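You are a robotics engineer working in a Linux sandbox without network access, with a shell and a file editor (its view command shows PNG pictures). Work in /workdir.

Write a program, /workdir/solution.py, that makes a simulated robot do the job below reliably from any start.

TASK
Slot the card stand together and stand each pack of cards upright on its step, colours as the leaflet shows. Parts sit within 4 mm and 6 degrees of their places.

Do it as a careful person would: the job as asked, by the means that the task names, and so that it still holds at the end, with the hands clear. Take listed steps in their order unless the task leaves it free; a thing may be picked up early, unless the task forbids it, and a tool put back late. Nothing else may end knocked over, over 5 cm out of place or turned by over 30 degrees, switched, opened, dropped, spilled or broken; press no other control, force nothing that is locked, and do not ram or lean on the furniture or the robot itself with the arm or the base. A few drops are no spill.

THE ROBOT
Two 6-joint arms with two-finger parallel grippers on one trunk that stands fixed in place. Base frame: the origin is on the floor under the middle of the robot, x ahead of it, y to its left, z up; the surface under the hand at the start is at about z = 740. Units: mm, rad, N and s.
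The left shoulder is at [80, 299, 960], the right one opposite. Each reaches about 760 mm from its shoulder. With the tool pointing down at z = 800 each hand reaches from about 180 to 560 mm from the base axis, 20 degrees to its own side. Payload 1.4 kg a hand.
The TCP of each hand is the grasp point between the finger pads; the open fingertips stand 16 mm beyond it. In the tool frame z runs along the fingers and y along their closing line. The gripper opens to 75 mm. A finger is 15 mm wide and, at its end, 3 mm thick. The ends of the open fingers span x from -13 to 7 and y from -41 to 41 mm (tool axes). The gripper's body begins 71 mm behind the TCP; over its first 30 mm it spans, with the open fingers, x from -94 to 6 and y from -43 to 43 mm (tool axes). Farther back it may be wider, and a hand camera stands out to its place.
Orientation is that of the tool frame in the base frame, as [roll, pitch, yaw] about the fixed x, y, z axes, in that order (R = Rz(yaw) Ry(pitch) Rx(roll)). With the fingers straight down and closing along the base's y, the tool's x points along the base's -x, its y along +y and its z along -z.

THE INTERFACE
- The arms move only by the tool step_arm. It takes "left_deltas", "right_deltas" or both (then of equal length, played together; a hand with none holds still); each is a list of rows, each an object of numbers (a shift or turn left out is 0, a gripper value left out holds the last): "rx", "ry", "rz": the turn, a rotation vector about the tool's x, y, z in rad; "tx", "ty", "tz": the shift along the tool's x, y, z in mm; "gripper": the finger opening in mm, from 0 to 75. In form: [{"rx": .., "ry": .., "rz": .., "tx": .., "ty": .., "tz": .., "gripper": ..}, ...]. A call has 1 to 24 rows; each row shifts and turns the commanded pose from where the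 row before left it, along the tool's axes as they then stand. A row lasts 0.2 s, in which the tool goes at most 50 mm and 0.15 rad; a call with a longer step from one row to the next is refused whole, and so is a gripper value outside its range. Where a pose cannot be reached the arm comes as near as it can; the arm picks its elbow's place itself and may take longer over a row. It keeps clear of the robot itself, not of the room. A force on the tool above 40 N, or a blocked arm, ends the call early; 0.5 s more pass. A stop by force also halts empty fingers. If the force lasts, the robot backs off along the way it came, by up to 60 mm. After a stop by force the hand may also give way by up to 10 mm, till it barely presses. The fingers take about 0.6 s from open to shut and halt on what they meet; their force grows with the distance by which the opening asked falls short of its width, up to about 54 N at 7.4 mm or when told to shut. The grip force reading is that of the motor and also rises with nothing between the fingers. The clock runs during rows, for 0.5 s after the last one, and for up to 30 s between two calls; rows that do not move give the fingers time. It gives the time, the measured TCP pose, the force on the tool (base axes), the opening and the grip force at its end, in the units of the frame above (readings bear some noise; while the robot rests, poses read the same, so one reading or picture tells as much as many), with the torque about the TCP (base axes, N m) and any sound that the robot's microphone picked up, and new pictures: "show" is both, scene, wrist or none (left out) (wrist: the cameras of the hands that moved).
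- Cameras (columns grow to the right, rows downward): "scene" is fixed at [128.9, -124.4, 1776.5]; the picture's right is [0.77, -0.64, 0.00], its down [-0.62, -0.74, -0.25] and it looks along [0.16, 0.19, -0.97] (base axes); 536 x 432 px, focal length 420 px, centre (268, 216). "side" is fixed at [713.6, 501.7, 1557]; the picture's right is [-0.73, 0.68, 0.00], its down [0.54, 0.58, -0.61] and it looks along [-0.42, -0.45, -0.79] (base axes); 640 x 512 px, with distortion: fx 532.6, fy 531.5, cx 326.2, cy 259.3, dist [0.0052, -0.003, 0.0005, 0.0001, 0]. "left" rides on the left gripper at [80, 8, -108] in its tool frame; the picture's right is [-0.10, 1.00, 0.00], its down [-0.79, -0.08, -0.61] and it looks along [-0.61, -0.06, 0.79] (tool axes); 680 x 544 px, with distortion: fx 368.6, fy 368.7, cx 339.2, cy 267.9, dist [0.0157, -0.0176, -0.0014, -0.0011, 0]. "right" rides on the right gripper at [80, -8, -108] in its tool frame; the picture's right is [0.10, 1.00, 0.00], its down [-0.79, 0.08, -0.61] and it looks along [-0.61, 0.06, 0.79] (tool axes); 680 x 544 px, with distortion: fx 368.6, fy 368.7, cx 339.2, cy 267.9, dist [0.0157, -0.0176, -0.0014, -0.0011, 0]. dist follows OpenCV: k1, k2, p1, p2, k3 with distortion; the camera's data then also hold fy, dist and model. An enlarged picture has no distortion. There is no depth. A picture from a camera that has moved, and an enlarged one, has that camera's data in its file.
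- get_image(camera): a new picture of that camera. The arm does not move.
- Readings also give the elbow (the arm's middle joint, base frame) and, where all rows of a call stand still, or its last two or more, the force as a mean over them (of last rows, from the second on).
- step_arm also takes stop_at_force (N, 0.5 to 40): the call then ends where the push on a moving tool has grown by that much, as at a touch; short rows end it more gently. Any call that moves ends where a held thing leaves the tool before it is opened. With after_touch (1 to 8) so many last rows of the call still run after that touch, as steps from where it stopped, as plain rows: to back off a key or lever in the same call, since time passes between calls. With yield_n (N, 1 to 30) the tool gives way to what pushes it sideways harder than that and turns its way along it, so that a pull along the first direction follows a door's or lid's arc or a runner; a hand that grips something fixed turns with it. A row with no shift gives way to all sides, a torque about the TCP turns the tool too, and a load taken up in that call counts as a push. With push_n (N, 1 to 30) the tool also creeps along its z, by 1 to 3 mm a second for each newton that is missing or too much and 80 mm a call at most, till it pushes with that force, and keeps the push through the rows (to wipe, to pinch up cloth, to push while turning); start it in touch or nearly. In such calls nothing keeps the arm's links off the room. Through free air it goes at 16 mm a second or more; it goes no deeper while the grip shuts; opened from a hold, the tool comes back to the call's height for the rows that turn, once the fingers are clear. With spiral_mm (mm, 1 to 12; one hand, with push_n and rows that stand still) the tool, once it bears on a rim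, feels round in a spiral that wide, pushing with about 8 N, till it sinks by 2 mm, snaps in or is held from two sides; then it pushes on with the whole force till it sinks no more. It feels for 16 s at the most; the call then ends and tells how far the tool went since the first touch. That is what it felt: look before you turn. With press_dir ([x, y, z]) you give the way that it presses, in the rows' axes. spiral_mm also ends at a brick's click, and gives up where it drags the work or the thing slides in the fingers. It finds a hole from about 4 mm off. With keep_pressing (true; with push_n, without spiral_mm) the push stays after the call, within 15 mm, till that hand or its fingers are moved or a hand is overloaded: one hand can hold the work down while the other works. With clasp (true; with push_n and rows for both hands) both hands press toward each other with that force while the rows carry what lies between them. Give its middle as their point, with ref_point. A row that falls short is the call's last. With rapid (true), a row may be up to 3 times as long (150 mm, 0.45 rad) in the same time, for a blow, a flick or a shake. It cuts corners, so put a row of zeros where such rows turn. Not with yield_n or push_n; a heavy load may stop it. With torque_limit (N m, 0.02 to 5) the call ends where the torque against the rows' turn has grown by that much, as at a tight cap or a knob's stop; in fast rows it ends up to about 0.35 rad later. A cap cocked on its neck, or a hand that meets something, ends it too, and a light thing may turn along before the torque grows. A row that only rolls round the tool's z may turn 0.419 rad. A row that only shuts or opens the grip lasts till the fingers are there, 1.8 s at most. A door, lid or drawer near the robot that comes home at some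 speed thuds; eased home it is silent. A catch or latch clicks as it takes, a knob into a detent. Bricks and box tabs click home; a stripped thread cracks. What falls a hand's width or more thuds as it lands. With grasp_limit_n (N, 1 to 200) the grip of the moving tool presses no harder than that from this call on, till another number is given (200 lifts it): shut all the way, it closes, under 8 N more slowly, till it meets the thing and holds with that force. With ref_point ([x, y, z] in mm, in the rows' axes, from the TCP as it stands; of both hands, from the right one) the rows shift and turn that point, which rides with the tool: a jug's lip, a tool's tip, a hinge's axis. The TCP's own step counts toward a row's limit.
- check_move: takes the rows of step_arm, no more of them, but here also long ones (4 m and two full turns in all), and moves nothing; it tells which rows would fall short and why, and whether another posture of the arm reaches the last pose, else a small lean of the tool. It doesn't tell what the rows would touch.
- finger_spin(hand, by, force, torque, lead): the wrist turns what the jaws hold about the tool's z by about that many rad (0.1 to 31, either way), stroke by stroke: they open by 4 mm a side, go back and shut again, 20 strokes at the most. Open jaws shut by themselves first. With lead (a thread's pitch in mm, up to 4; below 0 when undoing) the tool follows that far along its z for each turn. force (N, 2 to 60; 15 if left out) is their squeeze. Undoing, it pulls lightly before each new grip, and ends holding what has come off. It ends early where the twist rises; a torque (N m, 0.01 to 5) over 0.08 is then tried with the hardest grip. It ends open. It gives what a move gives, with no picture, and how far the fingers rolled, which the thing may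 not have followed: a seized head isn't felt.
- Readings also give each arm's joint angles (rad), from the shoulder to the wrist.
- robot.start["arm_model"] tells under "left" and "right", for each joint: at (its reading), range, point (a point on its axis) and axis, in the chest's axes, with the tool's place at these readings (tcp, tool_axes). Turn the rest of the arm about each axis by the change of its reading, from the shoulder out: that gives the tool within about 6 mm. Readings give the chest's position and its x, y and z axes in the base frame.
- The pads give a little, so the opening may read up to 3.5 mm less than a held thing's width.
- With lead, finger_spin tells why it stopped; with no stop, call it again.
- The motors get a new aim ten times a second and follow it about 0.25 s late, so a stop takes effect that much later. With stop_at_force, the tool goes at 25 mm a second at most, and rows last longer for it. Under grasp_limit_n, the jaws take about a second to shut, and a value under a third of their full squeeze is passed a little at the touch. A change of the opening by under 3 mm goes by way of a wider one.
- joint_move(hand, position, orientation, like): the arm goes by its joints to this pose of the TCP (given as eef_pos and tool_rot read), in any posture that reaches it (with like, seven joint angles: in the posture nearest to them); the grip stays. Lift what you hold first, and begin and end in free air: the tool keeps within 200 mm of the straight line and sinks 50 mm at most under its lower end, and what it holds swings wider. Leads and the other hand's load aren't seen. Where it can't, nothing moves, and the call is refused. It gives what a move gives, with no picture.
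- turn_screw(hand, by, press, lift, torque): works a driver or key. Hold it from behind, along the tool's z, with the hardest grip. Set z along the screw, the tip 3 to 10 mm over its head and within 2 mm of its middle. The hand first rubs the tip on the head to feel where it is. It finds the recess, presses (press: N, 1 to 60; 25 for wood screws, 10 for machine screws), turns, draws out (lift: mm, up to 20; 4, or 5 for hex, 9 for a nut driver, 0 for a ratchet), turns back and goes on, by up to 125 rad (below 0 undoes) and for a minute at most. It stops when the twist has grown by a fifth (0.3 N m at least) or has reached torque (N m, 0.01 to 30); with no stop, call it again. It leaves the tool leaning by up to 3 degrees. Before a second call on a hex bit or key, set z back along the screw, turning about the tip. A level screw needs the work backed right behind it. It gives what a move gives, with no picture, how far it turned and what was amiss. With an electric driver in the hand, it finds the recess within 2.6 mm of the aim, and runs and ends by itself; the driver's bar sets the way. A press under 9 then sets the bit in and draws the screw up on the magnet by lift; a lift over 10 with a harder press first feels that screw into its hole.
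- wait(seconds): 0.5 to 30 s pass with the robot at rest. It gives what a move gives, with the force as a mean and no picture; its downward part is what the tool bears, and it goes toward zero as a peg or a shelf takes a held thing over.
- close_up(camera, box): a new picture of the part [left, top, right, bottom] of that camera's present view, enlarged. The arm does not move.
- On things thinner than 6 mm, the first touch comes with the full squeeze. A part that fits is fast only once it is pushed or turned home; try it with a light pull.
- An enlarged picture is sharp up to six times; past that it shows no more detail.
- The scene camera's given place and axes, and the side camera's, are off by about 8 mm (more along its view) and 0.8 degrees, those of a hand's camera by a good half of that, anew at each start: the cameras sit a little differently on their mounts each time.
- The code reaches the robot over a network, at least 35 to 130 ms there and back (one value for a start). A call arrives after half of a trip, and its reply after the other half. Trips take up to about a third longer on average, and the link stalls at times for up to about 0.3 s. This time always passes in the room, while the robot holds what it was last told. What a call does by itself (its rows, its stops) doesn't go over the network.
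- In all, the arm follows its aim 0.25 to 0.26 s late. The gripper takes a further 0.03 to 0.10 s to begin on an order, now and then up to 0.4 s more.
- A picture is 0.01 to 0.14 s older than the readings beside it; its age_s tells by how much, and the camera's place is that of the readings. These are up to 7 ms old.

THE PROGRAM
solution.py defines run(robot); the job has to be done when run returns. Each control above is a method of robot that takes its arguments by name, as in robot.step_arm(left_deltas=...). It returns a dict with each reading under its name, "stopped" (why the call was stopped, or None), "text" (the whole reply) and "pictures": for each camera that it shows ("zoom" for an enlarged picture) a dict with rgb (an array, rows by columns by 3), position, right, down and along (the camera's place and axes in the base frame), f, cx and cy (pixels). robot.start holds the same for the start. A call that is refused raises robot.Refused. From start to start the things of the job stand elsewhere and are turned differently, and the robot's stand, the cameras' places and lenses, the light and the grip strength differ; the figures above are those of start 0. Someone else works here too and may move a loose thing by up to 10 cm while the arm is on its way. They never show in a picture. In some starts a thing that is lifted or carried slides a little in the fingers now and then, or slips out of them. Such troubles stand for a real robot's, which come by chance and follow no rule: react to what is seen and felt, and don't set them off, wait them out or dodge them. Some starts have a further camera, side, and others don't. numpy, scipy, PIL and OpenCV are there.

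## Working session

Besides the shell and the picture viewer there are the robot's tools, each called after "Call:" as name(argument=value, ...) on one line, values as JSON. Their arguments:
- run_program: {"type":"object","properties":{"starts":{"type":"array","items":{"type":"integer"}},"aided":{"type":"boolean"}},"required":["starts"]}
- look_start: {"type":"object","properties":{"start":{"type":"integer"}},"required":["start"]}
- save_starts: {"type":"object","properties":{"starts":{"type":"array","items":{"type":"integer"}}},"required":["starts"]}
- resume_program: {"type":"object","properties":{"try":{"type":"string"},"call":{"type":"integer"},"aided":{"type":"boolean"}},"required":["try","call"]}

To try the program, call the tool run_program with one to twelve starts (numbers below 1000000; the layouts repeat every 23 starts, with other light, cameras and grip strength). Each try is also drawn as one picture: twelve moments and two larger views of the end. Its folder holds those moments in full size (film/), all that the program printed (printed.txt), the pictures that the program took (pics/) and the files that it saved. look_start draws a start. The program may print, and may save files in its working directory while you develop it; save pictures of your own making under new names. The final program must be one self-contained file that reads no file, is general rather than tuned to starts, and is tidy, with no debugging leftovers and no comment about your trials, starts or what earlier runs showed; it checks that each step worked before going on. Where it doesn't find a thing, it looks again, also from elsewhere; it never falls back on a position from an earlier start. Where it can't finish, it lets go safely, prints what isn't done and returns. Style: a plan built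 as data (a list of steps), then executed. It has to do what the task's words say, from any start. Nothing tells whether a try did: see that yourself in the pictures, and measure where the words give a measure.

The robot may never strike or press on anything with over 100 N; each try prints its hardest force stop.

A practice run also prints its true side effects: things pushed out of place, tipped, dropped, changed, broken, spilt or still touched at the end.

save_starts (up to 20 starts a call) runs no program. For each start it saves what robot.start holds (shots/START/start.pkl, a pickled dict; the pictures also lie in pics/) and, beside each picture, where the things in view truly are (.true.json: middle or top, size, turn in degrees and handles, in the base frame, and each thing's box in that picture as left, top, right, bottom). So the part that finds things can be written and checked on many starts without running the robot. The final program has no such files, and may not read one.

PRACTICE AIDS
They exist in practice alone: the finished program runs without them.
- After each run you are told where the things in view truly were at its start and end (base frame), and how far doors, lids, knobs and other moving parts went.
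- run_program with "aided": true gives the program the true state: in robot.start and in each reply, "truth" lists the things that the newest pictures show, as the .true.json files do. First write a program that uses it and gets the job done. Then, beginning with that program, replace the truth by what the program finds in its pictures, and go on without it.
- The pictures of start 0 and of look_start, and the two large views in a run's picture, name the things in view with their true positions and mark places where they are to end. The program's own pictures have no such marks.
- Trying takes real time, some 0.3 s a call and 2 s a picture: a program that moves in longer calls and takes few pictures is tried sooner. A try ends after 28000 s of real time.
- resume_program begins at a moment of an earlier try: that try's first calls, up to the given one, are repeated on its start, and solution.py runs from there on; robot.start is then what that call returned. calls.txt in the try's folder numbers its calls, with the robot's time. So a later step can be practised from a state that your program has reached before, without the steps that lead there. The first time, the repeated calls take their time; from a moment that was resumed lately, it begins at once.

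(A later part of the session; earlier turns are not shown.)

```bash
cd /workdir; cat src/c_vision.py; cat dev/x_base.py
```

```text
# ---------------------------------------------------------------- fitting shapes to pictures

class View:
    """An undistorted picture with the pose of its camera."""
    BINS = 8

    def __init__(self, picture):
        self.rgb = np.ascontiguousarray(picture["rgb"], np.uint8)
        self.focal = np.array([picture["f"], picture.get("fy", picture["f"])], float)
        self.centre = np.array([picture["cx"], picture["cy"]], float) - 0.5
        if picture.get("dist") is not None:
            lens = np.array([[self.focal[0], 0, self.centre[0]], [0, self.focal[1], self.centre[1]], [0, 0, 1]])
            self.rgb = cv2.undistort(self.rgb, lens, np.array(picture["dist"], float))
        axes = np.column_stack([picture["right"], picture["down"], picture["along"]])
        self.given = pose(Rotation.from_matrix(axes).as_matrix(), picture["position"])
        self.pose = self.given.copy()
        self.size = np.array(self.rgb.shape[1::-1])
        self.tone = 70 * np.log(cv2.GaussianBlur(self.rgb.astype(np.float32), (0, 0), 0.6) + 25)
        self.screens = []
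        self._maps = {}

    def project(self, points):
        local = carry(inverse(self.pose), points)
        return self.centre + self.focal * local[..., :2] / np.maximum(local[..., 2:], 1.0)

    def inside(self, pixels, border=4):
        return np.all((pixels > border) & (pixels < self.size - 1 - border), -1)

    def slopes(self, points):
        """How the points' pixels move as the points move."""
        local = carry(inverse(self.pose), points)
        slope = np.zeros((len(points), 2, 3))
        slope[:, 0, 0], slope[:, 1, 1] = self.focal[0], self.focal[1]
        slope[:, :, 2] = -self.focal * local[:, :2] / local[:, 2:]
        return slope / local[:, 2, None, None] @ self.pose[:3, :3].T

    def read(self, image, pixels):
        flat = pixels.reshape(len(pixels), -1, 2).astype(np.float32)
        values = cv2.remap(image, flat[..., 0], flat[..., 1], cv2.INTER_LINEAR, borderMode=cv2.BORDER_REPLICATE)
        return values.reshape(*pixels.shape[:-1], 3).astype(np.float32)

    def edge_maps(self, blur):
        """For each edge direction, how near each pixel is to a clear edge that runs that way."""
        if 0 not in self._maps:
            smooth = cv2.GaussianBlur(self.tone, (0, 0), 0.8)
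            across, down = cv2.Sobel(smooth, cv2.CV_32F, 1, 0) / 8, cv2.Sobel(smooth, cv2.CV_32F, 0, 1) / 8
            uu, vv, uv = (across * across).sum(2), (down * down).sum(2), (across * down).sum(2)
            power = uu + vv + 1e-6
            angles = np.arange(self.BINS) * 2 * np.pi / self.BINS
            self._maps[0] = [(power / (power + 10) * np.clip(((uu - vv) * np.cos(a) + 2 * uv * np.sin(a)) / power, 0, 1)
                              ** 3).astype(np.float32) for a in angles]
        if blur not in self._maps:
            disc = cv2.getStructuringElement(cv2.MORPH_ELLIPSE, (2 * blur - 1,) * 2)
            spread = [cv2.GaussianBlur(cv2.dilate(m, disc), (0, 0), 0.6 * blur) for m in self._maps[0]]
            self._maps[blur] = np.stack([m - 0.6 * cv2.blur(m, (8 * blur + 9,) * 2) for m in spread])
        return self._maps[blur]


class Samples:
    """Points on those edges of some bodies that a view shows."""

    def __init__(self, view, bodies, others=(), spacing=5.0):
        eye = view.pose[:3, 3]
        points, ways, owners, sources = [], [], [], []
        for index, body in enumerate(bodies):
            edges = body.shape.edges
            sight = unit(carry(inverse(body.pose), eye) - (edges[:, 0] + edges[:, 1]) / 2)
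            facing = np.einsum("ekj,ej->ek", edges[:, 2:], sight).max(1) > 0.02
            start, end = carry(body.pose, edges[:, 0]), carry(body.pose, edges[:, 1])
            length = np.minimum(np.linalg.norm(view.project(end) - view.project(start), axis=1), 900)
            count = np.where(facing & (length > 4), np.ceil((length / spacing) ** 0.9), 0).astype(int)
            edge = np.repeat(np.arange(len(edges)), count)
            share = (np.arange(count.sum()) - np.repeat(np.cumsum(count) - count, count) + 1) / (count[edge] + 1)
            points.append(start[edge] + (end - start)[edge] * share[:, None])
            ways.append(unit(end - start)[edge])
            owners.append(np.full(len(edge), index))
            sources.append(np.c_[edge, share])
        points = np.concatenate(points)
        keep = np.flatnonzero(view.inside(view.project(points)) & ((points - eye) @ view.pose[:3, 2] > 20))
        for body in (*bodies, *others, *view.screens):
            keep = keep[~body.hides(eye, points[keep])]
        self.view, self.bodies = view, bodies
        self.owner, self.source = np.concatenate(owners)[keep], np.concatenate(sources)[keep]
        points, ways = points[keep], np.concatenate(ways)[keep]
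        self.pixel = view.project(points)
        self.along = unit(view.project(points + 0.1 * ways) - self.pixel)
        self.normal = self.along[:, ::-1] * (1, -1)
        back = np.array([inverse(body.pose) for body in bodies])[self.owner]
        self.local = np.einsum("nij,nj->ni", back[:, :3, :3], points) + back[:, :3, 3]
        self.offset = self.strength = np.zeros((0, 4))

    def points(self):
        frames = np.array([body.pose for body in self.bodies])[self.owner]
        return np.einsum("nij,nj->ni", frames[:, :3, :3], self.local) + frames[:, :3, 3]

    def slopes(self, plays):
        """How the samples' pixels move with the six numbers of each play."""
        points = self.points()
        slope = self.view.slopes(points)
        blocks = []
        for play in plays:
            sign = np.array([body in play.members for body in self.bodies], float) - (self.view in play.members)
            axes = play.frame[:3, :3]
            swing = np.cross(axes.T[None], (points - play.frame[:3, 3])[:, None]).transpose(0, 2, 1)
            blocks.append(np.concatenate([slope @ axes, slope @ swing], 2) * sign[self.owner, None, None] * play.sigma)
        return np.concatenate(blocks, 2)

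    def seek(self, reach):
        """Find the clearest steps in colour across each sample, up to reach pixels from it."""
        if not len(self.pixel):
            return
        steps = np.arange(-reach - 2, reach + 3)
        grid = (self.pixel[:, None, None] + steps[None, :, None, None] * self.normal[:, None, None]
                + np.array([-1.5, 0, 1.5])[None, None, :, None] * self.along[:, None, None])
        tone = self.view.read(self.view.tone, grid).mean(2)
        light = np.exp(tone / 70)
        contrast = np.linalg.norm(tone[:, 2:] - tone[:, :-2], axis=2)[:, 1:-1] / 2
        step = np.linalg.norm(light[:, 2:] - light[:, :-2], axis=2)
        before, here, after = step[:, :-2], step[:, 1:-1], step[:, 2:]
        strength = np.where((here > before) & (here >= after), contrast ** 3 / (contrast ** 3 + 25), 0)
        offset = steps[2:-2] + np.clip(0.5 * (before - after) / np.minimum(before - 2 * here + after, -1e-6), -1, 1)
        best = np.argsort(-strength * (1 - 0.4 * np.abs(offset) / reach), 1)[:, :4]
        self.offset, self.strength = np.take_along_axis(offset, best, 1), np.take_along_axis(strength, best, 1)

    def misses(self, width):
        """Each sample's distance in pixels to its likeliest edge, and the trust put in that edge."""
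        gap = self.offset - np.sum((self.view.project(self.points()) - self.pixel) * self.normal, 1)[:, None]
        like = self.strength * np.exp(-0.5 * (gap / width) ** 2)
        total = like.sum(1) + 1e-12
        return (like * gap).sum(1) / total, total / (total + 0.25)


class Play:
    """Bodies or views that may move as one, by about so many mm and degrees along the axes of a frame."""

    def __init__(self, members, frame, mm, degrees):
        self.members, self.frame = list(members), untwist(twist(frame))
        self.sigma = np.r_[np.broadcast_to(mm, 3), np.broadcast_to(degrees, 3) * DEG]
        self.used = np.zeros(6)
        self.doubt = self.sigma.copy()

    def move(self, amount):
        self.used += amount
        change = self.frame @ untwist(amount * self.sigma) @ inverse(self.frame)
        for member in self.members:
            member.pose = change @ member.pose


def search(views, bodies, play, others=()):
    """Move a play to where the bodies' edges best meet the edges in the views."""
    random = np.random.default_rng(0)
    sets = []
    for view in views:
        samples = Samples(view, bodies, others, 7.0)
        pick = random.permutation(len(samples.pixel))[:450]
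        if len(pick) > 10:
            angle = np.arctan2(samples.normal[pick, 1], samples.normal[pick, 0])
            bins = np.round(angle / np.pi * View.BINS).astype(int) % View.BINS
            sets.append((view, samples.pixel[pick], bins, samples.slopes([play])[pick]))
    if not sets:
        return
    slopes = np.concatenate([entry[3] for entry in sets]).reshape(-1, 6)
    power, axes = np.linalg.eigh(2 * slopes.T @ slopes / len(slopes))
    pixels_per_sigma = np.sqrt(np.maximum(power, 1e-9))

    def score(amounts, blur):
        total = 0
        for view, pixel, bins, slope in sets:
            at = (pixel.ravel() + 0.5 + amounts @ slope.reshape(-1, 6).T).astype(np.int32)
            total = total + view.edge_maps(blur)[bins, np.clip(at[:, 1::2], 0, view.size[1] - 1),
                                                 np.clip(at[:, ::2], 0, view.size[0] - 1)].sum(1)
        return 2 * total / len(slopes) - 0.003 * np.sum(amounts ** 2, 1)

    def distinct(amounts, scores, apart, count):
        left, chosen = amounts[np.argsort(-scores)[:600]], []
        while len(left) and len(chosen) < count:
            chosen.append(left[0])
            left = left[np.linalg.norm((left - left[0]) @ axes * pixels_per_sigma, axis=1) > apart]
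        return np.array(chosen)

    blurs = [b for b in (8, 4) if b < pixels_per_sigma.max() / 3] + [2]
    amounts = np.r_[np.zeros((1, 6)), random.normal(size=(4000, 6)) * random.uniform(0.4, 1.3, (4000, 1))]
    best = distinct(amounts, score(amounts, blurs[0]), 1.5 * blurs[0], 16)
    for blur in blurs:
        for size in (0.8, 0.6, 0.4, 0.3):
            stride = np.minimum(size * blur / pixels_per_sigma, 0.5)
            tries = best[:, None] + random.normal(size=(len(best), 40, 6)) * stride @ axes.T
            tries[:, 0] = best
            scores = score(tries.reshape(-1, 6), blur).reshape(len(best), -1)
            best, top = tries[np.arange(len(best)), scores.argmax(1)], scores.max(1)
        best = distinct(best, top, 0.7 * blur, 8)
    play.move(best[0])


def fit(views, bodies, plays, others=(), widths=(2.5, 1.2, 0.7)):
    """Draw the bodies' edges onto the edges in the views. Gives each body's samples in all and those that match."""
    count = 6 * len(plays)
    for width in widths:
        sets = [Samples(view, bodies, others) for view in views]
        for samples in sets:
            samples.seek(int(2.5 * width + 2))
        slopes = np.concatenate([np.einsum("ni,nij->nj", s.normal, s.slopes(plays)) for s in sets])
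        for narrowing in (1.0, 1.0, 0.85, 0.85, 0.7, 0.7):
            gap, trust = np.concatenate([samples.misses(width * narrowing) for samples in sets], 1)
            weighted = slopes.T * trust / (0.6 + 0.6 * width) ** 2
            firmness = weighted @ slopes + np.eye(count)
            step = np.linalg.solve(firmness, weighted @ gap - np.concatenate([play.used for play in plays]))
            for play, amount in zip(plays, step.reshape(-1, 6)):
                play.move(1.3 * amount)
    for play, doubt in zip(plays, np.sqrt(np.diag(np.linalg.inv(firmness))).reshape(-1, 6)):
        play.doubt = doubt * play.sigma
    owner = np.concatenate([samples.owner for samples in sets])
    match = np.concatenate([samples.misses(0.8)[1] > 0.5 for samples in sets])
    return {body: np.array([np.sum(owner == k), np.sum(match[owner == k])]) for k, body in enumerate(bodies)}


import numpy as np, cv2, pickle, time, os, sys
from scipy.spatial.transform import Rotation as Rot
def rv(v): return Rot.from_rotvec(v).as_matrix()
def lg(R): return Rot.from_matrix(R).as_rotvec()
def TT(R=None,p=(0,0,0)):
    T=np.eye(4); T[:3,3]=p
    if R is not None: T[:3,:3]=R
    return T
def inv(T):
    return TT(T[:3,:3].T,-T[:3,:3].T@T[:3,3])
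def Rz(a): return rv([0,0,a])
def Ry(a): return rv([0,a,0])
def Rx(a): return rv([a,0,0])
DOWN=np.diag([-1.,1,-1])
D=np.pi/180
class Kin:
    def __init__(s,m,chest):
        k=[0,1,3,4,5,6]
        s.q0=np.array(m['at'])[k]; s.rng=np.array(m['range'])[k]
        s.pt=np.array(m['point'])[k]+chest; s.ax=np.array(m['axis'])[k]; s.ax/=np.linalg.norm(s.ax,axis=1)[:,None]
        s.T0=TT(Rot.from_matrix(np.array(m['tool_axes']).T).as_matrix(),np.array(m['tcp'])+chest)
    def fk(s,q,jac=False):
        T=np.eye(4); A=[];P=[]
        for i in range(6):
            A.append(T[:3,:3]@s.ax[i]);P.append(T[:3,:3]@s.pt[i]+T[:3,3])
            R=rv(s.ax[i]*(q[i]-s.q0[i])); T=T@TT(R,s.pt[i]-R@s.pt[i])
        T=T@s.T0
        if jac:
            A=np.array(A);P=np.array(P)
            return T,np.vstack([np.cross(A,T[:3,3]-P).T,A.T])
        return T
    def ik(s,G,q):
        q=np.array(q,float)
        W=np.array([1,1,1,200,200,200.])
        for i in range(60):
            T,J=s.fk(q,True)
            e=np.r_[G[:3,3]-T[:3,3],lg(G[:3,:3]@T[:3,:3].T)]*W
            if np.abs(e).max()<1e-3: break
            J=J*W[:,None]
            dq=np.linalg.solve(J.T@J+np.eye(6)*10,J.T@e)
            q=q+dq/max(1,np.abs(dq).max()/0.3)
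        return q,np.abs(e).max()
class R_:
    def __init__(s,robot):
        s.r=robot; s.last=robot.start; s.log=[]
        s.cmd={h:s.pose(h) for h in('left','right')}
        s.kin={h:Kin(robot.start['arm_model'][h],np.array([0,0,960.])) for h in s.cmd}
        s.rec('start',robot.start)
    def rec(s,tag,r):
        s.log.append(dict(tag=tag,r=r,cmd={h:c.copy() for h,c in s.cmd.items()},last={k:v for k,v in s.last.items() if k!='pictures'},wall=time.time()))
    def save(s): pickle.dump(s.log,open('log.pkl','wb'))
    def pose(s,h): return TT(Rot.from_euler('xyz',s.last[h+'_tool_rot']).as_matrix(),s.last[h+'_eef_pos'])
    def q(s,h): return np.array(s.last[h+'_joint angles'])[[0,1,3,4,5,6]]
    def move(s,h,G,v=30,w=0.12,grip=None,still=1,tag='move',**kw):
        C=s.cmd[h]; dp=G[:3,3]-C[:3,3]; dr=lg(C[:3,:3].T@G[:3,:3])
        n=int(max(1,np.ceil(np.linalg.norm(dp)/v),np.ceil(np.linalg.norm(dr)/w)))
        Ts=[TT(C[:3,:3]@rv(dr*t),C[:3,3]+dp*t) for t in np.linspace(0,1,n+1)]+[G]*still
        rows=[]
        for a,b in zip(Ts,Ts[1:]):
            d=inv(a)@b; row=dict(zip(('tx','ty','tz','rx','ry','rz'),map(float,np.r_[d[:3,3],lg(d[:3,:3])])))
            if grip is not None: row['gripper']=grip
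            rows.append(row)
        for i in range(0,len(rows),24):
            s.last=s.r.step_arm(**{h+'_deltas':rows[i:i+24]},**kw)
            if s.last['stopped']: print('STOP',s.last['stopped'])
        s.cmd[h]=G.copy(); s.rec(tag,s.last)
        return s.last
    def show(s,h,tag=''):
        P=s.pose(h);C=s.cmd[h]
        qc,_=s.kin[h].ik(C,s.q(h))
        print(tag,s.last['time_s'],'dp',np.round(P[:3,3]-C[:3,3],1),'dq',np.round((s.q(h)-qc)*1000,0),'F',s.last[h+'_contact_force'],s.last[h+'_grip_width'],s.last[h+'_finger_force'])
    def img(s,cam,tag='img'):
        r=s.r.get_image(camera=cam); s.rec(tag,r); return r['pictures'][cam]
    def zoom(s,cam,box,tag='zoom'):
        r=s.r.close_up(camera=cam,box=[int(b) for b in box]); r['cam']=cam; s.rec(tag,r); return r['pictures']['zoom']
    def zoom_at(s,cam,pic,P,rad,tag='zoom'):
        d=np.array(P)-pic['position']; z=d@pic['along']
        u=pic['cx']+pic['f']*(d@pic['right'])/z; v=pic['cy']+pic['f']*(d@pic['down'])/z; r=pic['f']*rad/z
        H,W=pic['rgb'].shape[:2]
        try: return s.zoom(cam,[max(0,u-r*1.25),max(0,v-r),min(W,u+r*1.25),min(H,v+r)],tag)
        except s.r.Refused as e: print('refused',e)
SIDE={'left':1,'right':-1}
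LO=np.array([-2.5,-1.5,0.45,-1.536,-1.536,-2.059]);HI=np.array([2.5,2.0,3.0,1.536,1.536,2.059])
def fk(h,q):
    T=TT(Rz(q[0]),[60,300*SIDE[h],960])@TT(Ry(q[1]),[20,0,0])@TT(Ry(q[2]),[0,0,264])@TT(Ry(q[3]),[-60,0,245])@TT(Rx(q[4])@Rz(q[5]),[0,0,74])@TT(None,[44,0,166.3])
    return T
def ik(h,T):
    R=T[:3,:3]; W=T[:3,3]-R@[44,0,166.3]-[60,300*SIDE[h],960]
    a=np.arctan2(W[1],W[0]); M=Rz(-a)@R
    t=-np.arcsin(np.clip(M[1,2],-1,1)); p=np.arctan2(M[0,2],M[2,2])%(2*np.pi); r=np.arctan2(M[1,0],M[1,1])
    u=np.hypot(W[0],W[1])-20-74*np.sin(p); v=W[2]-74*np.cos(p); L2=np.hypot(60,245)
    e=np.arccos(np.clip((u*u+v*v-264**2-L2**2)/(2*264*L2),-1,1))
    q2=np.arctan2(u,v)-np.arctan2(L2*np.sin(e),264+L2*np.cos(e)); q3=e+np.arctan2(60,245)
    return np.array([a,q2,q3,p-q2-q3,t,r])
def margin(q): return min((q-LO).min(),(HI-q).min())
def lookpose(h,eye,tgt):
    best=None
    d=np.array(tgt,float)-eye; d/=np.linalg.norm(d)
    for roll in np.arange(-180,180,10)*D:
        y=np.cross([0,0,1],d); y/=np.linalg.norm(y); R=np.c_[np.cross(y,d),y,d]@Rz(roll)@Ry(18*D)
        T=TT(R,eye-R@[80,8*SIDE[h],-108]); m=min(margin(ik(h,T)),0.3)-0.02*abs(roll)
        if best is None or m>best[0]: best=(m,T)
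    print('look margin',best[0])
    return best[1]
def jmove(s,h,q1,grip=None,still=1,v=35,w=0.12,tag='jmove',**kw):
    q0=ik(h,s.cmd[h]); n=1
    while True:
        Ts=[fk(h,q0+(q1-q0)*t) for t in np.linspace(0,1,n+1)]
        ds=[inv(a)@b for a,b in zip(Ts,Ts[1:])]
        if max(np.linalg.norm(d[:3,3]) for d in ds)<v and max(np.linalg.norm(lg(d[:3,:3])) for d in ds)<w: break
        n+=1
    rows=[dict(zip(('tx','ty','tz','rx','ry','rz'),map(float,np.r_[d[:3,3],lg(d[:3,:3])]))) for d in ds+[np.eye(4)]*still]
    if grip is not None:
        for r in rows: r['gripper']=grip
    for i in range(0,len(rows),24):
        s.last=s.r.step_arm(**{h+'_deltas':rows[i:i+24]},**kw)
        if s.last['stopped'] or 'reach' in s.last['text']: print('STOP',s.last['stopped'],[l for l in s.last['text'].split('\n') if 'reach' in l])
    s.cmd[h]=Ts[-1]; s.rec(tag,s.last)
R_.jmove=jmove
def settle(s,h,G,n=2,**kw):
    s.move(h,G,**kw)
    for i in range(n):
        s.jmove(h,ik(h,s.cmd[h])+ik(h,G)-ik(h,s.pose(h)))
    print('settle',np.round(s.pose(h)[:3,3]-G[:3,3],1))
R_.settle=settle
def path(s,h,qs,tag='path',**kw):
    Ts=[s.cmd[h]]+[fk(h,q) for q in qs]
    ds=[inv(a)@b for a,b in zip(Ts,Ts[1:])]
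    rows=[dict(zip(('tx','ty','tz','rx','ry','rz'),map(float,np.r_[d[:3,3],lg(d[:3,:3])]))) for d in ds]
    s.last=s.r.step_arm(**{h+'_deltas':rows},**kw)
    if s.last['stopped'] or 'reach' in s.last['text']: print('STOP',s.last['stopped'],[l for l in s.last['text'].split('\n') if 'reach' in l])
    s.cmd[h]=Ts[-1]; s.rec(tag,s.last)
R_.path=path
```

```bash
cd /workdir; cat dev/g2.py; cat dev/draw.py; cat dev/g5.py; cat dev/mont.py
```

```text
for f in ('src/a_geom.py','src/c_vision.py','dev/draw.py'): exec(open(f).read())
from scipy.optimize import least_squares
import sys
np.set_printoptions(precision=2,suppress=True,linewidth=170)
def parfit(groups,make,P,fixed=(),widths=(2,2,1.5,1.2,1,0.8,0.8,0.8)):
    # groups: list of (views, body)
    names=[k for k in P if k not in fixed]; P0=dict(P)
    for w in widths:
        sh=make(**P); dE=[(make(**{**P,k:P[k]+0.01}).edges-sh.edges)/0.01 for k in names]
        n=6*len(groups)+len(names); H=np.eye(n)*1e-2; H[6*len(groups):,6*len(groups):]=np.eye(len(names))*2; g=np.zeros(n); plays=[]
        for i,(views,b) in enumerate(groups):
            b.shape=sh; pl=Play([b],b.pose,10,5); plays.append(pl)
            for v in views:
                s=Samples(v,[b],(),3.0); s.seek(int(2.5*w+2)); gap,tr=s.misses(w)
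                J=np.zeros((len(gap),n)); J[:,6*i:6*i+6]=np.einsum('ni,nij->nj',s.normal,s.slopes([pl]))
                S=np.einsum('ni,nij->nj',s.normal,v.slopes(s.points()))@b.pose[:3,:3]
                e=s.source[:,0].astype(int);t=s.source[:,1:]
                for j,d in enumerate(dE): J[:,6*len(groups)+j]=np.sum(S*(d[e,0]*(1-t)+d[e,1]*t),1)
                H+=(J.T*tr)@J; g+=(J.T*tr)@gap
        x=np.linalg.solve(H,g)*1.2
        for i,pl in enumerate(plays): pl.move(x[6*i:6*i+6])
        for j,k in enumerate(names): P[k]+=x[6*len(groups)+j]
    print({k:round(float(v),2) for k,v in P.items()})
    return P
def pnp(v,T0,X,px):
    r=least_squares(lambda x:np.r_[(v.project(carry(T0@untwist(x),X))-px).ravel(),x[3:]*5],[0]*6); return T0@untwist(r.x)
def V(run,*ns): return [View(loadpic(f'runs/{run}/pics/{n:03d}_zoom.png')) for n in ns]
def cheek(L,t,x0,dx,z0,dz,w,h,top,tab,a0,a1,b0,b1,c,c2,ct):
    o=[(-L,0),(-L,z0+h-c2),(-L+c2,z0+h)]
    for i in range(6):
        x=x0+i*dx;z=z0+i*dz; nz=z+dz+h if i<5 else top
        o+=[(x-w/2-c,z+h),(x-w/2,z+h-c),(x-w/2,z),(x+w/2,z),(x+w/2,nz-c),(x+w/2+c,nz)]
    o+=[(L-c2,top),(L,top-c2),(L,0)]
    for p,q in((b1,b0),(a1,a0)): o+=[(p,0),(p,-tab+ct),(p-ct,-tab),(q+ct,-tab),(q,-tab+ct),(q,0)]
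    return Shape(Prism(1,-t/2,t/2,o))
def slat(L,t,H,s,w,d,c,r):
    o=corner(L-r,H-r,r,0)+corner(-L+r,H-r,r,1)+corner(-L+r,r,r,2)
    for y in(-s,s): o+=[(y-w/2-c,0),(y-w/2,c),(y-w/2,d),(y+w/2,d),(y+w/2,c),(y+w/2+c,0)]
    return Shape(Prism(0,-t/2,t/2,o+corner(L-r,r,r,3)))
def base(X,Y,t,r,s,w,a0,a1,b0,b1):
    o=corner(X-r,Y-r,r,0)+corner(-X+r,Y-r,r,1)+corner(-X+r,-Y+r,r,2)+corner(X-r,-Y+r,r,3)
    return Shape(Prism(2,-t,0,o,*[rectangle(p,q,y-w/2,y+w/2) for y in(-s,s) for p,q in((a0,a1),(b0,b1))]))
if __name__=='__main__':
    ims=[]
    P=dict(L=66,t=6,x0=-52,dx=20.8,z0=15,dz=26,w=6.6,h=14,top=169,tab=12,a0=-56.4,a1=-35.8,b0=18.3,b1=56.6,c=1.5,c2=1,ct=1.5)
    G=[]
    vs=V('008_start11',15,16,17)
    T=pnp(vs[0],shift(383,196,912),np.array([(-66,-3,0),(66,-3,0)]+[(-48.8+i*20.82,-3,14.85+i*26.05) for i in range(5)]),np.array([(538,42),(144,57),(486,93),(426,178),(369,258),(315,333),(264,405)]))
    G.append((vs,Body('c',cheek(**P),T)))
    for vs,T0 in((V('008_start11',21,22,23),T),(V('008_start57',15),shift(400,393,760)),(V('008_start57',20),shift(404,-319,760)@rot_z(9*DEG)),(V('007_start11',25),shift(381,197,890)),(V('007_start11',24),shift(381,197,890))):
        b=Body('c',cheek(**P),T0.copy())
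        for k in(1,.3): search(vs[:1],[b],Play([b],T0@shift(0,0,70),15*k,4*k))
        print(list(fit(vs,[b],[Play([b],b.pose,10,5)]).values())); G.append((vs,b))
    parfit(G,cheek,P,('L',))
    ims+=[overlay(vs[0],[b],k=1) for vs,b in G]
    P=dict(L=75,t=6,H=84,s=45,w=6.6,d=14,c=2,r=5); G=[]
    for vs in(V('008_start34',21,23),V('008_start34',26)):
        T0=shift(419,196,918)@rot_z(91*DEG) if not G else G[0][1].pose.copy()
        if not G: T0=pnp(vs[0],T0,np.array([(-3,-75,0),(-3,75,0),(-3,75,84),(-3,-75,84)]),np.array([(77,85),(668,39),(663,382),(127,422)]))
        b=Body('c',slat(**P),T0)
        for k in(1,.3): search(vs[:1],[b],Play([b],T0@shift(0,0,40),10*k,3*k))
        print(list(fit(vs,[b],[Play([b],b.pose,10,5)]).values())); G.append((vs,b))
    parfit(G,slat,P,('L',))
    ims+=[overlay(vs[0],[b],k=1) for vs,b in G]
    P=dict(X=80,Y=85,t=19,r=10,s=45,w=6.6,a0=-56.7,a1=-35.5,b0=18,b1=56.9); G=[]
    T=shift(401,36,759)@rot_z(-11*DEG)
    for vs,T0 in((V('008_start57',6),T@shift(0,-35,0)),(V('008_start57',10),T@shift(0,-35,0)),(V('003_start4',5),shift(435,-9,759)@rot_z(251*DEG))):
        b=Body('c',base(**P),T0.copy())
        for k in(1,.3): search(vs[:1],[b],Play([b],T0,15*k,3*k))
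        print(list(fit(vs,[b],[Play([b],b.pose,10,5)]).values())); G.append((vs,b))
    parfit(G,base,P,('Y',))
    ims+=[overlay(vs[0],[b],k=1) for vs,b in G]
    grid(ims,4,W=480)
def overlay(view,bodies,others=(),k=2,screens=False):
    im=cv2.resize(np.ascontiguousarray(view.rgb[:,:,::-1]),None,fx=k,fy=k,interpolation=cv2.INTER_CUBIC)
    s=Samples(view,bodies,others); s.seek(3)
    if len(s.pixel):
        g,t=s.misses(0.8)
        for p,w in zip(s.pixel,t):
            cv2.circle(im,tuple(int(round(a)) for a in ((p+0.5)*k-0.5)*16),16,(0,255,0) if w>0.5 else (0,0,255),-1,cv2.LINE_AA,4)
    if screens and view.screens:
        s=Samples(view,view.screens,())
        for p in s.pixel: cv2.circle(im,tuple(int(round(a)) for a in ((p+0.5)*k-0.5)*16),12,(255,255,0),-1,cv2.LINE_AA,4)
    return im
def loadpic(f):
    import json
    p=json.load(open(f[:-4]+'.json')); p['rgb']=cv2.imread(f)[:,:,::-1]; return p
def grid(ims,cols,name='v/a.png',W=None):
    if W: ims=[cv2.resize(i,(W,W*4//5),interpolation=cv2.INTER_AREA) for i in ims]
    ims=list(ims)
    while len(ims)%cols: ims.append(ims[0]*0)
    cv2.imwrite('/workdir/'+name,np.vstack([np.hstack(ims[i:i+cols]) for i in range(0,len(ims),cols)]))
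__name__='x'
exec(open('dev/g2.py').read())
import pickle
def tool(d,h): return pose(Rotation.from_euler('xyz',d[h+'_tool_rot']).as_matrix(),d[h+'_eef_pos'])
class Wire:
    def __init__(s,segs):
        segs=np.array(segs,float); n=np.tile([[.6,0,-.8]],(len(segs),2,1)); s.edges=np.concatenate([segs,n],1); s.prisms=[box(500,501,500,501,500,501)]
def fingers(w,iy0,iy1,iz0,iz1,tz,oy0,oy1,oy2,oy3,ox):
    S=[]
    for s in(1,-1):
        for a,b in [((-10,iy0,iz0),(-38,iy1,iz1)),((-6,0.6,tz),(-6,2.7,tz)),((ox,oy0,10),(ox,oy1,-4)),((ox,oy2,-14),(ox,oy3,-42))]:
            S.append([(p[0],s*(p[1]+w/2),p[2]) for p in(a,b)])
    return Wire(S)
P=dict(iy0=0,iy1=0,iz0=12,iz1=-27,tz=18,oy0=1.9,oy1=4.3,oy2=6.8,oy3=18.3,ox=6.5)
G=[]
for s in range(32):
    d=pickle.load(open(f'shots/{s}/start.pkl','rb'))
    for h in('left','right'):
        v=View(d['pictures'][h]); v.pose=inverse(tool(d,h))@v.pose; v.w=d[h+'_grip_width']; G.append([v])
for r in('006_start11','008_start34','008_start57'):
    L=pickle.load(open(f'runs/{r}/log.pkl','rb'))
    for h in('left','right'):
        vs=[]
        for e in L:
            if h in e['r'].get('pictures',{}):
                v=View(e['r']['pictures'][h]); v.pose=G[h=='right'][0].pose.copy(); v.w=e['last'][h+'_grip_width']
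                if v.w>20: vs.append(v)
        G.append(vs)
names=list(P); P0=dict(P); T=[np.eye(4) for g in G]
sig=np.array([.3,.3,2,2,2,2,2,2,2,2])
for it,w in enumerate((3,3,2,2,1.5,1.5,1,1,1,1,1,1)):
    n=6*len(G)+len(names); H=np.eye(n); g=np.zeros(n); H[-len(names):,-len(names):]=np.diag(1/sig**2); g[-len(names):]=[(P0[k]-P[k]) for k in names]/sig**2; pls=[]
    for i,vs in enumerate(G):
        bs=[Body('f',fingers(v.w,**P),T[i]) for v in vs]; pl=Play(bs,vs[0].pose,2.5,.3)
        if it in(0,4): search(vs[:1],bs[:1],Play(bs,vs[0].pose,3,.01))
        pls.append((pl,bs)); g[6*i:6*i+6]-=twist(inverse(pl.frame)@bs[0].pose@pl.frame)/pl.sigma
        for v,b in zip(vs,bs):
            dE=[(fingers(v.w,**{**P,k:P[k]+0.01}).edges-b.shape.edges)/0.01 for k in names]
            s=Samples(v,[b],(),3.0); s.seek(int(2.5*w+2)); gap,tr=s.misses(w)
            J=np.zeros((len(gap),n)); J[:,6*i:6*i+6]=np.einsum('ni,nij->nj',s.normal,s.slopes([pl]))
            S=np.einsum('ni,nij->nj',s.normal,v.slopes(s.points()))@b.pose[:3,:3]
            e=s.source[:,0].astype(int);t=s.source[:,1:]
            for j,d in enumerate(dE): J[:,6*len(G)+j]=np.sum(S*(d[e,0]*(1-t)+d[e,1]*t),1)
            H+=(J.T*tr)@J; g+=(J.T*tr)@gap
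    x=np.linalg.solve(H,g)
    for i,(pl,bs) in enumerate(pls): pl.move(x[6*i:6*i+6]); T[i]=bs[0].pose
    for j,k in enumerate(names): P[k]+=x[6*len(G)+j]
print({k:round(float(v),2) for k,v in P.items()})
A=np.array([t[:3,3] for t in T]); print(A.mean(0),A.std(0)); print(A[22:24],A[64:])
ims=[overlay(vs[0],bs[:1],k=2)[380:900,380:1080] for vs,(pl,bs) in list(zip(G,pls))[:4]]
grid(ims,2)
import sys,glob,cv2,numpy as np,os
# mont.py run cols idx...
run=sys.argv[1]
if run=='last': run=sorted(glob.glob('/workdir/runs/*'),key=lambda s:int(os.path.basename(s).split('_')[0]))[-1]
elif not os.path.isdir(run): run=glob.glob('/workdir/runs/%03d_*'%int(run))[0]
cols=int(sys.argv[2]); fs=sorted(glob.glob(run+'/pics/*.png'))
if len(sys.argv)>3: fs=[f for i in sys.argv[3:] for f in fs if int(os.path.basename(f).split('_')[0])==int(i)]
else: fs=[f for f in fs if not os.path.basename(f).startswith('000')]
W=int(os.environ.get('W',680));H=W*4//5
ims=[]
for f in fs:
    im=cv2.resize(cv2.imread(f),(W,H),interpolation=cv2.INTER_AREA); cv2.putText(im,os.path.basename(f)[:-4],(5,18),0,0.6,(0,255,255),1); ims.append(im)
while len(ims)%cols: ims.append(ims[0]*0)
cv2.imwrite('/workdir/v/a.png',np.vstack([np.hstack(ims[i:i+cols]) for i in range(0,len(ims),cols)]))
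```

View /workdir/start0/pics/000_side.png

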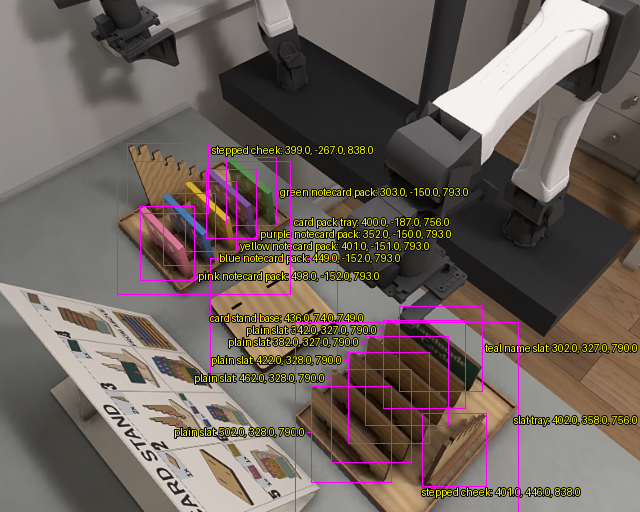

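View /workdir/start0/pics/000_scene.png

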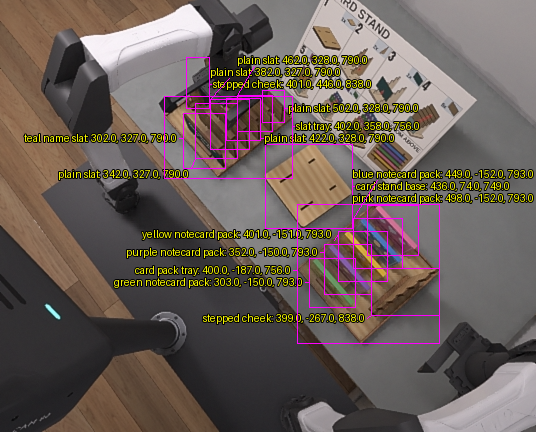

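```bash
cd /workdir; cat shots/0/pics/000_scene.true.json | head -c 3500; echo; cat dev/x5.py; cat dev/ls.py; ls runs/008_start11 runs/008_start11/pics | head -100
```

```text
{"time_s": 0.0, "things": [{"name": "card stand base", "centre": [436.0, 74.0, 749.0], "size": [170.0, 160.0, 19.0], "yaw": 85.0, "tilt": 0, "foot_top_z": [740.0, 759.0], "box": [265, 144, 352, 228]}, {"name": "stepped cheek", "centre": [401.0, 446.0, 838.0], "size": [6.0, 132.0, 181.0], "yaw": -90.0, "tilt": 0, "foot_top_z": [748.0, 929.0], "box": [186, 57, 209, 108]}, {"name": "stepped cheek", "centre": [399.0, -267.0, 838.0], "size": [6.0, 132.0, 181.0], "yaw": -91.0, "tilt": 0, "foot_top_z": [748.0, 929.0], "box": [371, 268, 439, 315]}, {"name": "teal name slat", "centre": [302.0, 327.0, 790.0], "size": [150.0, 6.0, 84.0], "yaw": -90.0, "tilt": 0, "foot_top_z": [748.0, 832.0], "box": [183, 113, 225, 168]}, {"name": "plain slat", "centre": [342.0, 327.0, 790.0], "size": [150.0, 6.0, 84.0], "yaw": -90.0, "tilt": 0, "foot_top_z": [748.0, 832.0], "box": [195, 103, 237, 158]}, {"name": "plain slat", "centre": [382.0, 327.0, 790.0], "size": [150.0, 6.0, 84.0], "yaw": -90.0, "tilt": 0, "foot_top_z": [748.0, 832.0], "box": [210, 99, 249, 149]}, {"name": "plain slat", "centre": [422.0, 328.0, 790.0], "size": [150.0, 6.0, 84.0], "yaw": -90.0, "tilt": 0, "foot_top_z": [748.0, 832.0], "box": [226, 98, 260, 140]}, {"name": "plain slat", "centre": [462.0, 328.0, 790.0], "size": [150.0, 6.0, 84.0], "yaw": -90.0, "tilt": 0, "foot_top_z": [748.0, 832.0], "box": [237, 95, 272, 131]}, {"name": "plain slat", "centre": [502.0, 328.0, 790.0], "size": [150.0, 6.0, 84.0], "yaw": -90.0, "tilt": 0, "foot_top_z": [748.0, 832.0], "box": [262, 90, 284, 122]}, {"name": "yellow notecard pack", "centre": [401.0, -151.0, 793.0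], "size": [128.0, 12.0, 90.0], "yaw": -91.0, "tilt": 0, "foot_top_z": [748.0, 838.0], "box": [338, 231, 387, 281]}, {"name": "pink notecard pack", "centre": [498.0, -152.0, 793.0], "size": [128.0, 12.0, 90.0], "yaw": -91.0, "tilt": 0, "foot_top_z": [748.0, 838.0], "box": [367, 205, 418, 255]}, {"name": "green notecard pack", "centre": [303.0, -150.0, 793.0], "size": [128.0, 12.0, 90.0], "yaw": -91.0, "tilt": 0, "foot_top_z": [748.0, 838.0], "box": [309, 258, 355, 307]}, {"name": "purple notecard pack", "centre": [352.0, -150.0, 793.0], "size": [128.0, 12.0, 90.0], "yaw": -91.0, "tilt": 0, "foot_top_z": [748.0, 838.0], "box": [324, 244, 371, 294]}, {"name": "blue notecard pack", "centre": [449.0, -152.0, 793.0], "size": [128.0, 12.0, 90.0], "yaw": -91.0, "tilt": 0, "foot_top_z": [748.0, 838.0], "box": [353, 218, 402, 268]}, {"name": "slat tray", "centre": [402.0, 358.0, 756.0], "size": [230.0, 260.0, 32.0], "yaw": -90.0, "tilt": 0, "foot_top_z": [740.0, 772.0], "box": [164, 96, 292, 178]}, {"name": "card pack tray", "centre": [400.0, -187.0, 756.0], "size": [230.0, 260.0, 32.0], "yaw": -91.0, "tilt": 0, "foot_top_z": [740.0, 772.0], "box": [297, 204, 439, 343]}]}
def run(robot):
    np.set_printoptions(precision=1,suppress=True,linewidth=200)
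    R=R_(robot); h='left'
    R.move('right',TT(DOWN,[280,-350,1000]))
    G=TT(Rx(-25*D)@Rz(-90*D)@DOWN,[400,45,920])
    q0=ik(h,G); R.jmove(h,q0); rng=np.random.default_rng(0)
    db=np.array([7,24,-12,-13,13,11])*1e-3
    f=open('out.txt','w')
    Q=lambda: R.q(h)*[-1,1,1,1,-1,-1]+[0,0,0,0,np.pi/2,0]
    # lag both ways
    for rep in range(3):
        o=[]
        for sg in(1,-1):
            R.path(h,[q0+sg*np.sign(db)*0.05*t for t in np.linspace(-.8,1,10)]); o.append((Q()-ik(h,R.cmd[h]))*1000)
        print('db',(o[1]-o[0])/2*np.sign(db),'bias',(o[0]+o[1])/2,file=f)
    for per,n,A,Aend in [(2,16,1,0),(2,22,1,0.2),(2,22,0.7,0.2),(2,8,1,0),(2,22,1.4,0.2),(4,20,1,0),(2,46,1.1,0.1)]:
        E=[];P=[];ts=[]
        for k in range(12):
            q=q0+rng.normal(size=6)*0.015
            R.jmove(h,q,still=0); t0=R.last['time_s']
            qs=[q+db*np.cos(2*np.pi*i/per)*(A+(Aend-A)*i/n) for i in range(n)]+[q]
            for i in range(0,len(qs),24): R.path(h,qs[i:i+24])
            E.append((Q()-q)*1000);P.append(R.pose(h)[:3,3]-R.cmd[h][:3,3]); ts.append(R.last['time_s']-t0)
        print(per,n,A,Aend,'t%.1f'%np.mean(ts),np.mean(E,0),np.std(E,0),np.mean(P,0),np.std(P,0),file=f,flush=True)
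import json,glob,pickle
for s in range(32):
    T={}
    for f in glob.glob(f'shots/{s}/pics/*.true.json'):
        for t in json.load(open(f))['things']:
            T[(t['name'],tuple(t['centre']))]=t
    d=pickle.load(open(f'shots/{s}/start.pkl','rb'))
    print('==',s,list(d['pictures']),d['left_eef_pos'],d['right_eef_pos'],d['chest position'],d['pictures']['scene']['position'],d['pictures']['scene']['f'],d['pictures']['scene']['rgb'].shape,d['pictures']['left']['f'],d['pictures']['left']['rgb'].shape)
    if s<4:
      for k,t in sorted(T.items()):
        print('   ',t['name'],t['centre'],t['size'],t['yaw'],t['tilt'])
    else:
      print('   ',[(t['name'].split()[0][:5]+t['name'].split()[-1][:4],*[int(a) for a in t['centre']],int(t['yaw'])) for k,t in sorted(T.items()) if 'plain' not in k[0]], set(tuple(t['size']) for t in T.values()))
runs/008_start11:
calls.txt
film
film.png
log.pkl
pics
printed.txt
solution.py

runs/008_start11/pics:
000_left.json
000_left.png
000_right.json
000_right.png
000_scene.json
000_scene.png
000_side.json
000_side.png
014_right.json
014_right.png
015_zoom.json
015_zoom.png
016_zoom.json
016_zoom.png
017_zoom.json
017_zoom.png
020_right.json
020_right.png
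021_zoom.json
021_zoom.png
022_zoom.json
022_zoom.png
023_zoom.json
023_zoom.png
```

```bash
cd /workdir; ls runs/*/pics | grep -v json | grep -v 000_ | tr '\n' ' '; W=440 python3 dev/mont.py runs/008_start57 4
```

```text
runs/003_start4/pics: 001_zoom.png 002_zoom.png 003_zoom.png 004_zoom.png 005_zoom.png 006_zoom.png  runs/004_start4/pics:  runs/005_start4/pics: 007_left.png  runs/006_start11/pics: 005_left.png 006_zoom.png 007_right.png 008_zoom.png 013_left.png 015_left.png 016_zoom.png 019_left.png 021_left.png 022_right.png 023_zoom.png 024_zoom.png 025_zoom.png 026_zoom.png 027_zoom.png  runs/007_start11/pics: 013_right.png 014_zoom.png 015_zoom.png 016_zoom.png 017_zoom.png 019_right.png 020_zoom.png 021_zoom.png 022_zoom.png 023_zoom.png 024_zoom.png 025_zoom.png  runs/008_start11/pics: 014_right.png 015_zoom.png 016_zoom.png 017_zoom.png 020_right.png 021_zoom.png 022_zoom.png 023_zoom.png  runs/008_start34/pics: 007_left.png 013_left.png 017_left.png 020_right.png 021_zoom.png 022_zoom.png 023_zoom.png 025_right.png 026_zoom.png 027_zoom.png 028_zoom.png  runs/008_start57/pics: 005_right.png 006_zoom.png 007_zoom.png 009_right.png 010_zoom.png 011_zoom.png 014_right.png 015_zoom.png 019_left.png 020_zoom.png 028_right.png 029_zoom.png 031_left.png 032_zoom.png  runs/009_start11/pics: 004_left.png 006_zoom.png 008_zoom.png 010_zoom.png 012_zoom.png 015_zoom.png 017_zoom.png 019_zoom.png 021_zoom.png 023_zoom.png 026_zoom.png 028_zoom.png 030_zoom.png 032_zoom.png 034_zoom.png 037_zoom.png 039_zoom.png 041_zoom.png 043_zoom.png 045_zoom.png 048_zoom.png 050_zoom.png 052_zoom.png 054_zoom.png 056_zoom.png 059_zoom.png 061_zoom.png 063_zoom.png 065_zoom.png 067_zoom.png 070_zoom.png 072_zoom.png 074_zoom.png 076_zoom.png 078_zoom.png 081_zoom.png 083_zoom.png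 085_zoom.png 087_zoom.png 089_zoom.png 092_zoom.png 094_zoom.png 096_zoom.png 098_zoom.png 100_zoom.png 103_zoom.png 105_zoom.png 107_zoom.png 109_zoom.png 111_zoom.png 114_zoom.png 116_zoom.png 118_zoom.png 120_zoom.png 122_zoom.png 125_zoom.png 127_zoom.png 129_zoom.png 131_zoom.png 133_zoom.png 136_zoom.png 138_zoom.png 140_zoom.png 142_zoom.png 144_zoom.png 147_zoom.png 149_zoom.png 151_zoom.png 153_zoom.png 155_zoom.png 158_zoom.png 160_zoom.png 162_zoom.png 164_zoom.png 166_zoom.png 169_zoom.png 171_zoom.png 173_zoom.png 175_zoom.png 177_zoom.png 180_zoom.png 182_zoom.png 184_zoom.png 186_zoom.png 188_zoom.png 191_zoom.png 193_zoom.png 195_zoom.png 197_zoom.png 199_zoom.png 202_zoom.png 204_zoom.png 206_zoom.png 208_zoom.png 210_zoom.png 212_zoom.png 215_zoom.png 217_zoom.png 219_zoom.png 221_zoom.png 223_zoom.png 226_zoom.png 228_zoom.png 230_zoom.png 232_zoom.png 234_zoom.png 236_zoom.png 239_zoom.png 241_zoom.png 243_zoom.png 245_zoom.png 247_zoom.png 249_zoom.png 252_zoom.png 254_zoom.png 256_zoom.png 258_zoom.png 260_zoom.png 262_zoom.png 264_zoom.png 267_zoom.png 269_zoom.png 271_zoom.png 273_zoom.png 275_zoom.png 277_zoom.png 279_zoom.png 282_zoom.png 284_zoom.png 286_zoom.png 288_zoom.png 290_zoom.png 292_zoom.png 294_zoom.png 296_zoom.png 299_zoom.png 301_zoom.png 303_zoom.png 305_zoom.png 307_zoom.png 309_zoom.png 311_zoom.png 314_zoom.png 316_zoom.png 318_zoom.png 320_zoom.png 322_zoom.png 324_zoom.png 326_zoom.png 328_zoom.png 331_zoom.png 333_zoom.png 335_zoom.png 337_zoom.png 339_zoom.png 341_zoom.png 343_zoom.png  runs/010_start11/pics:  runs/011_start11/pics:  runs/011_start34/pics:  runs/011_start57/pics: 
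```

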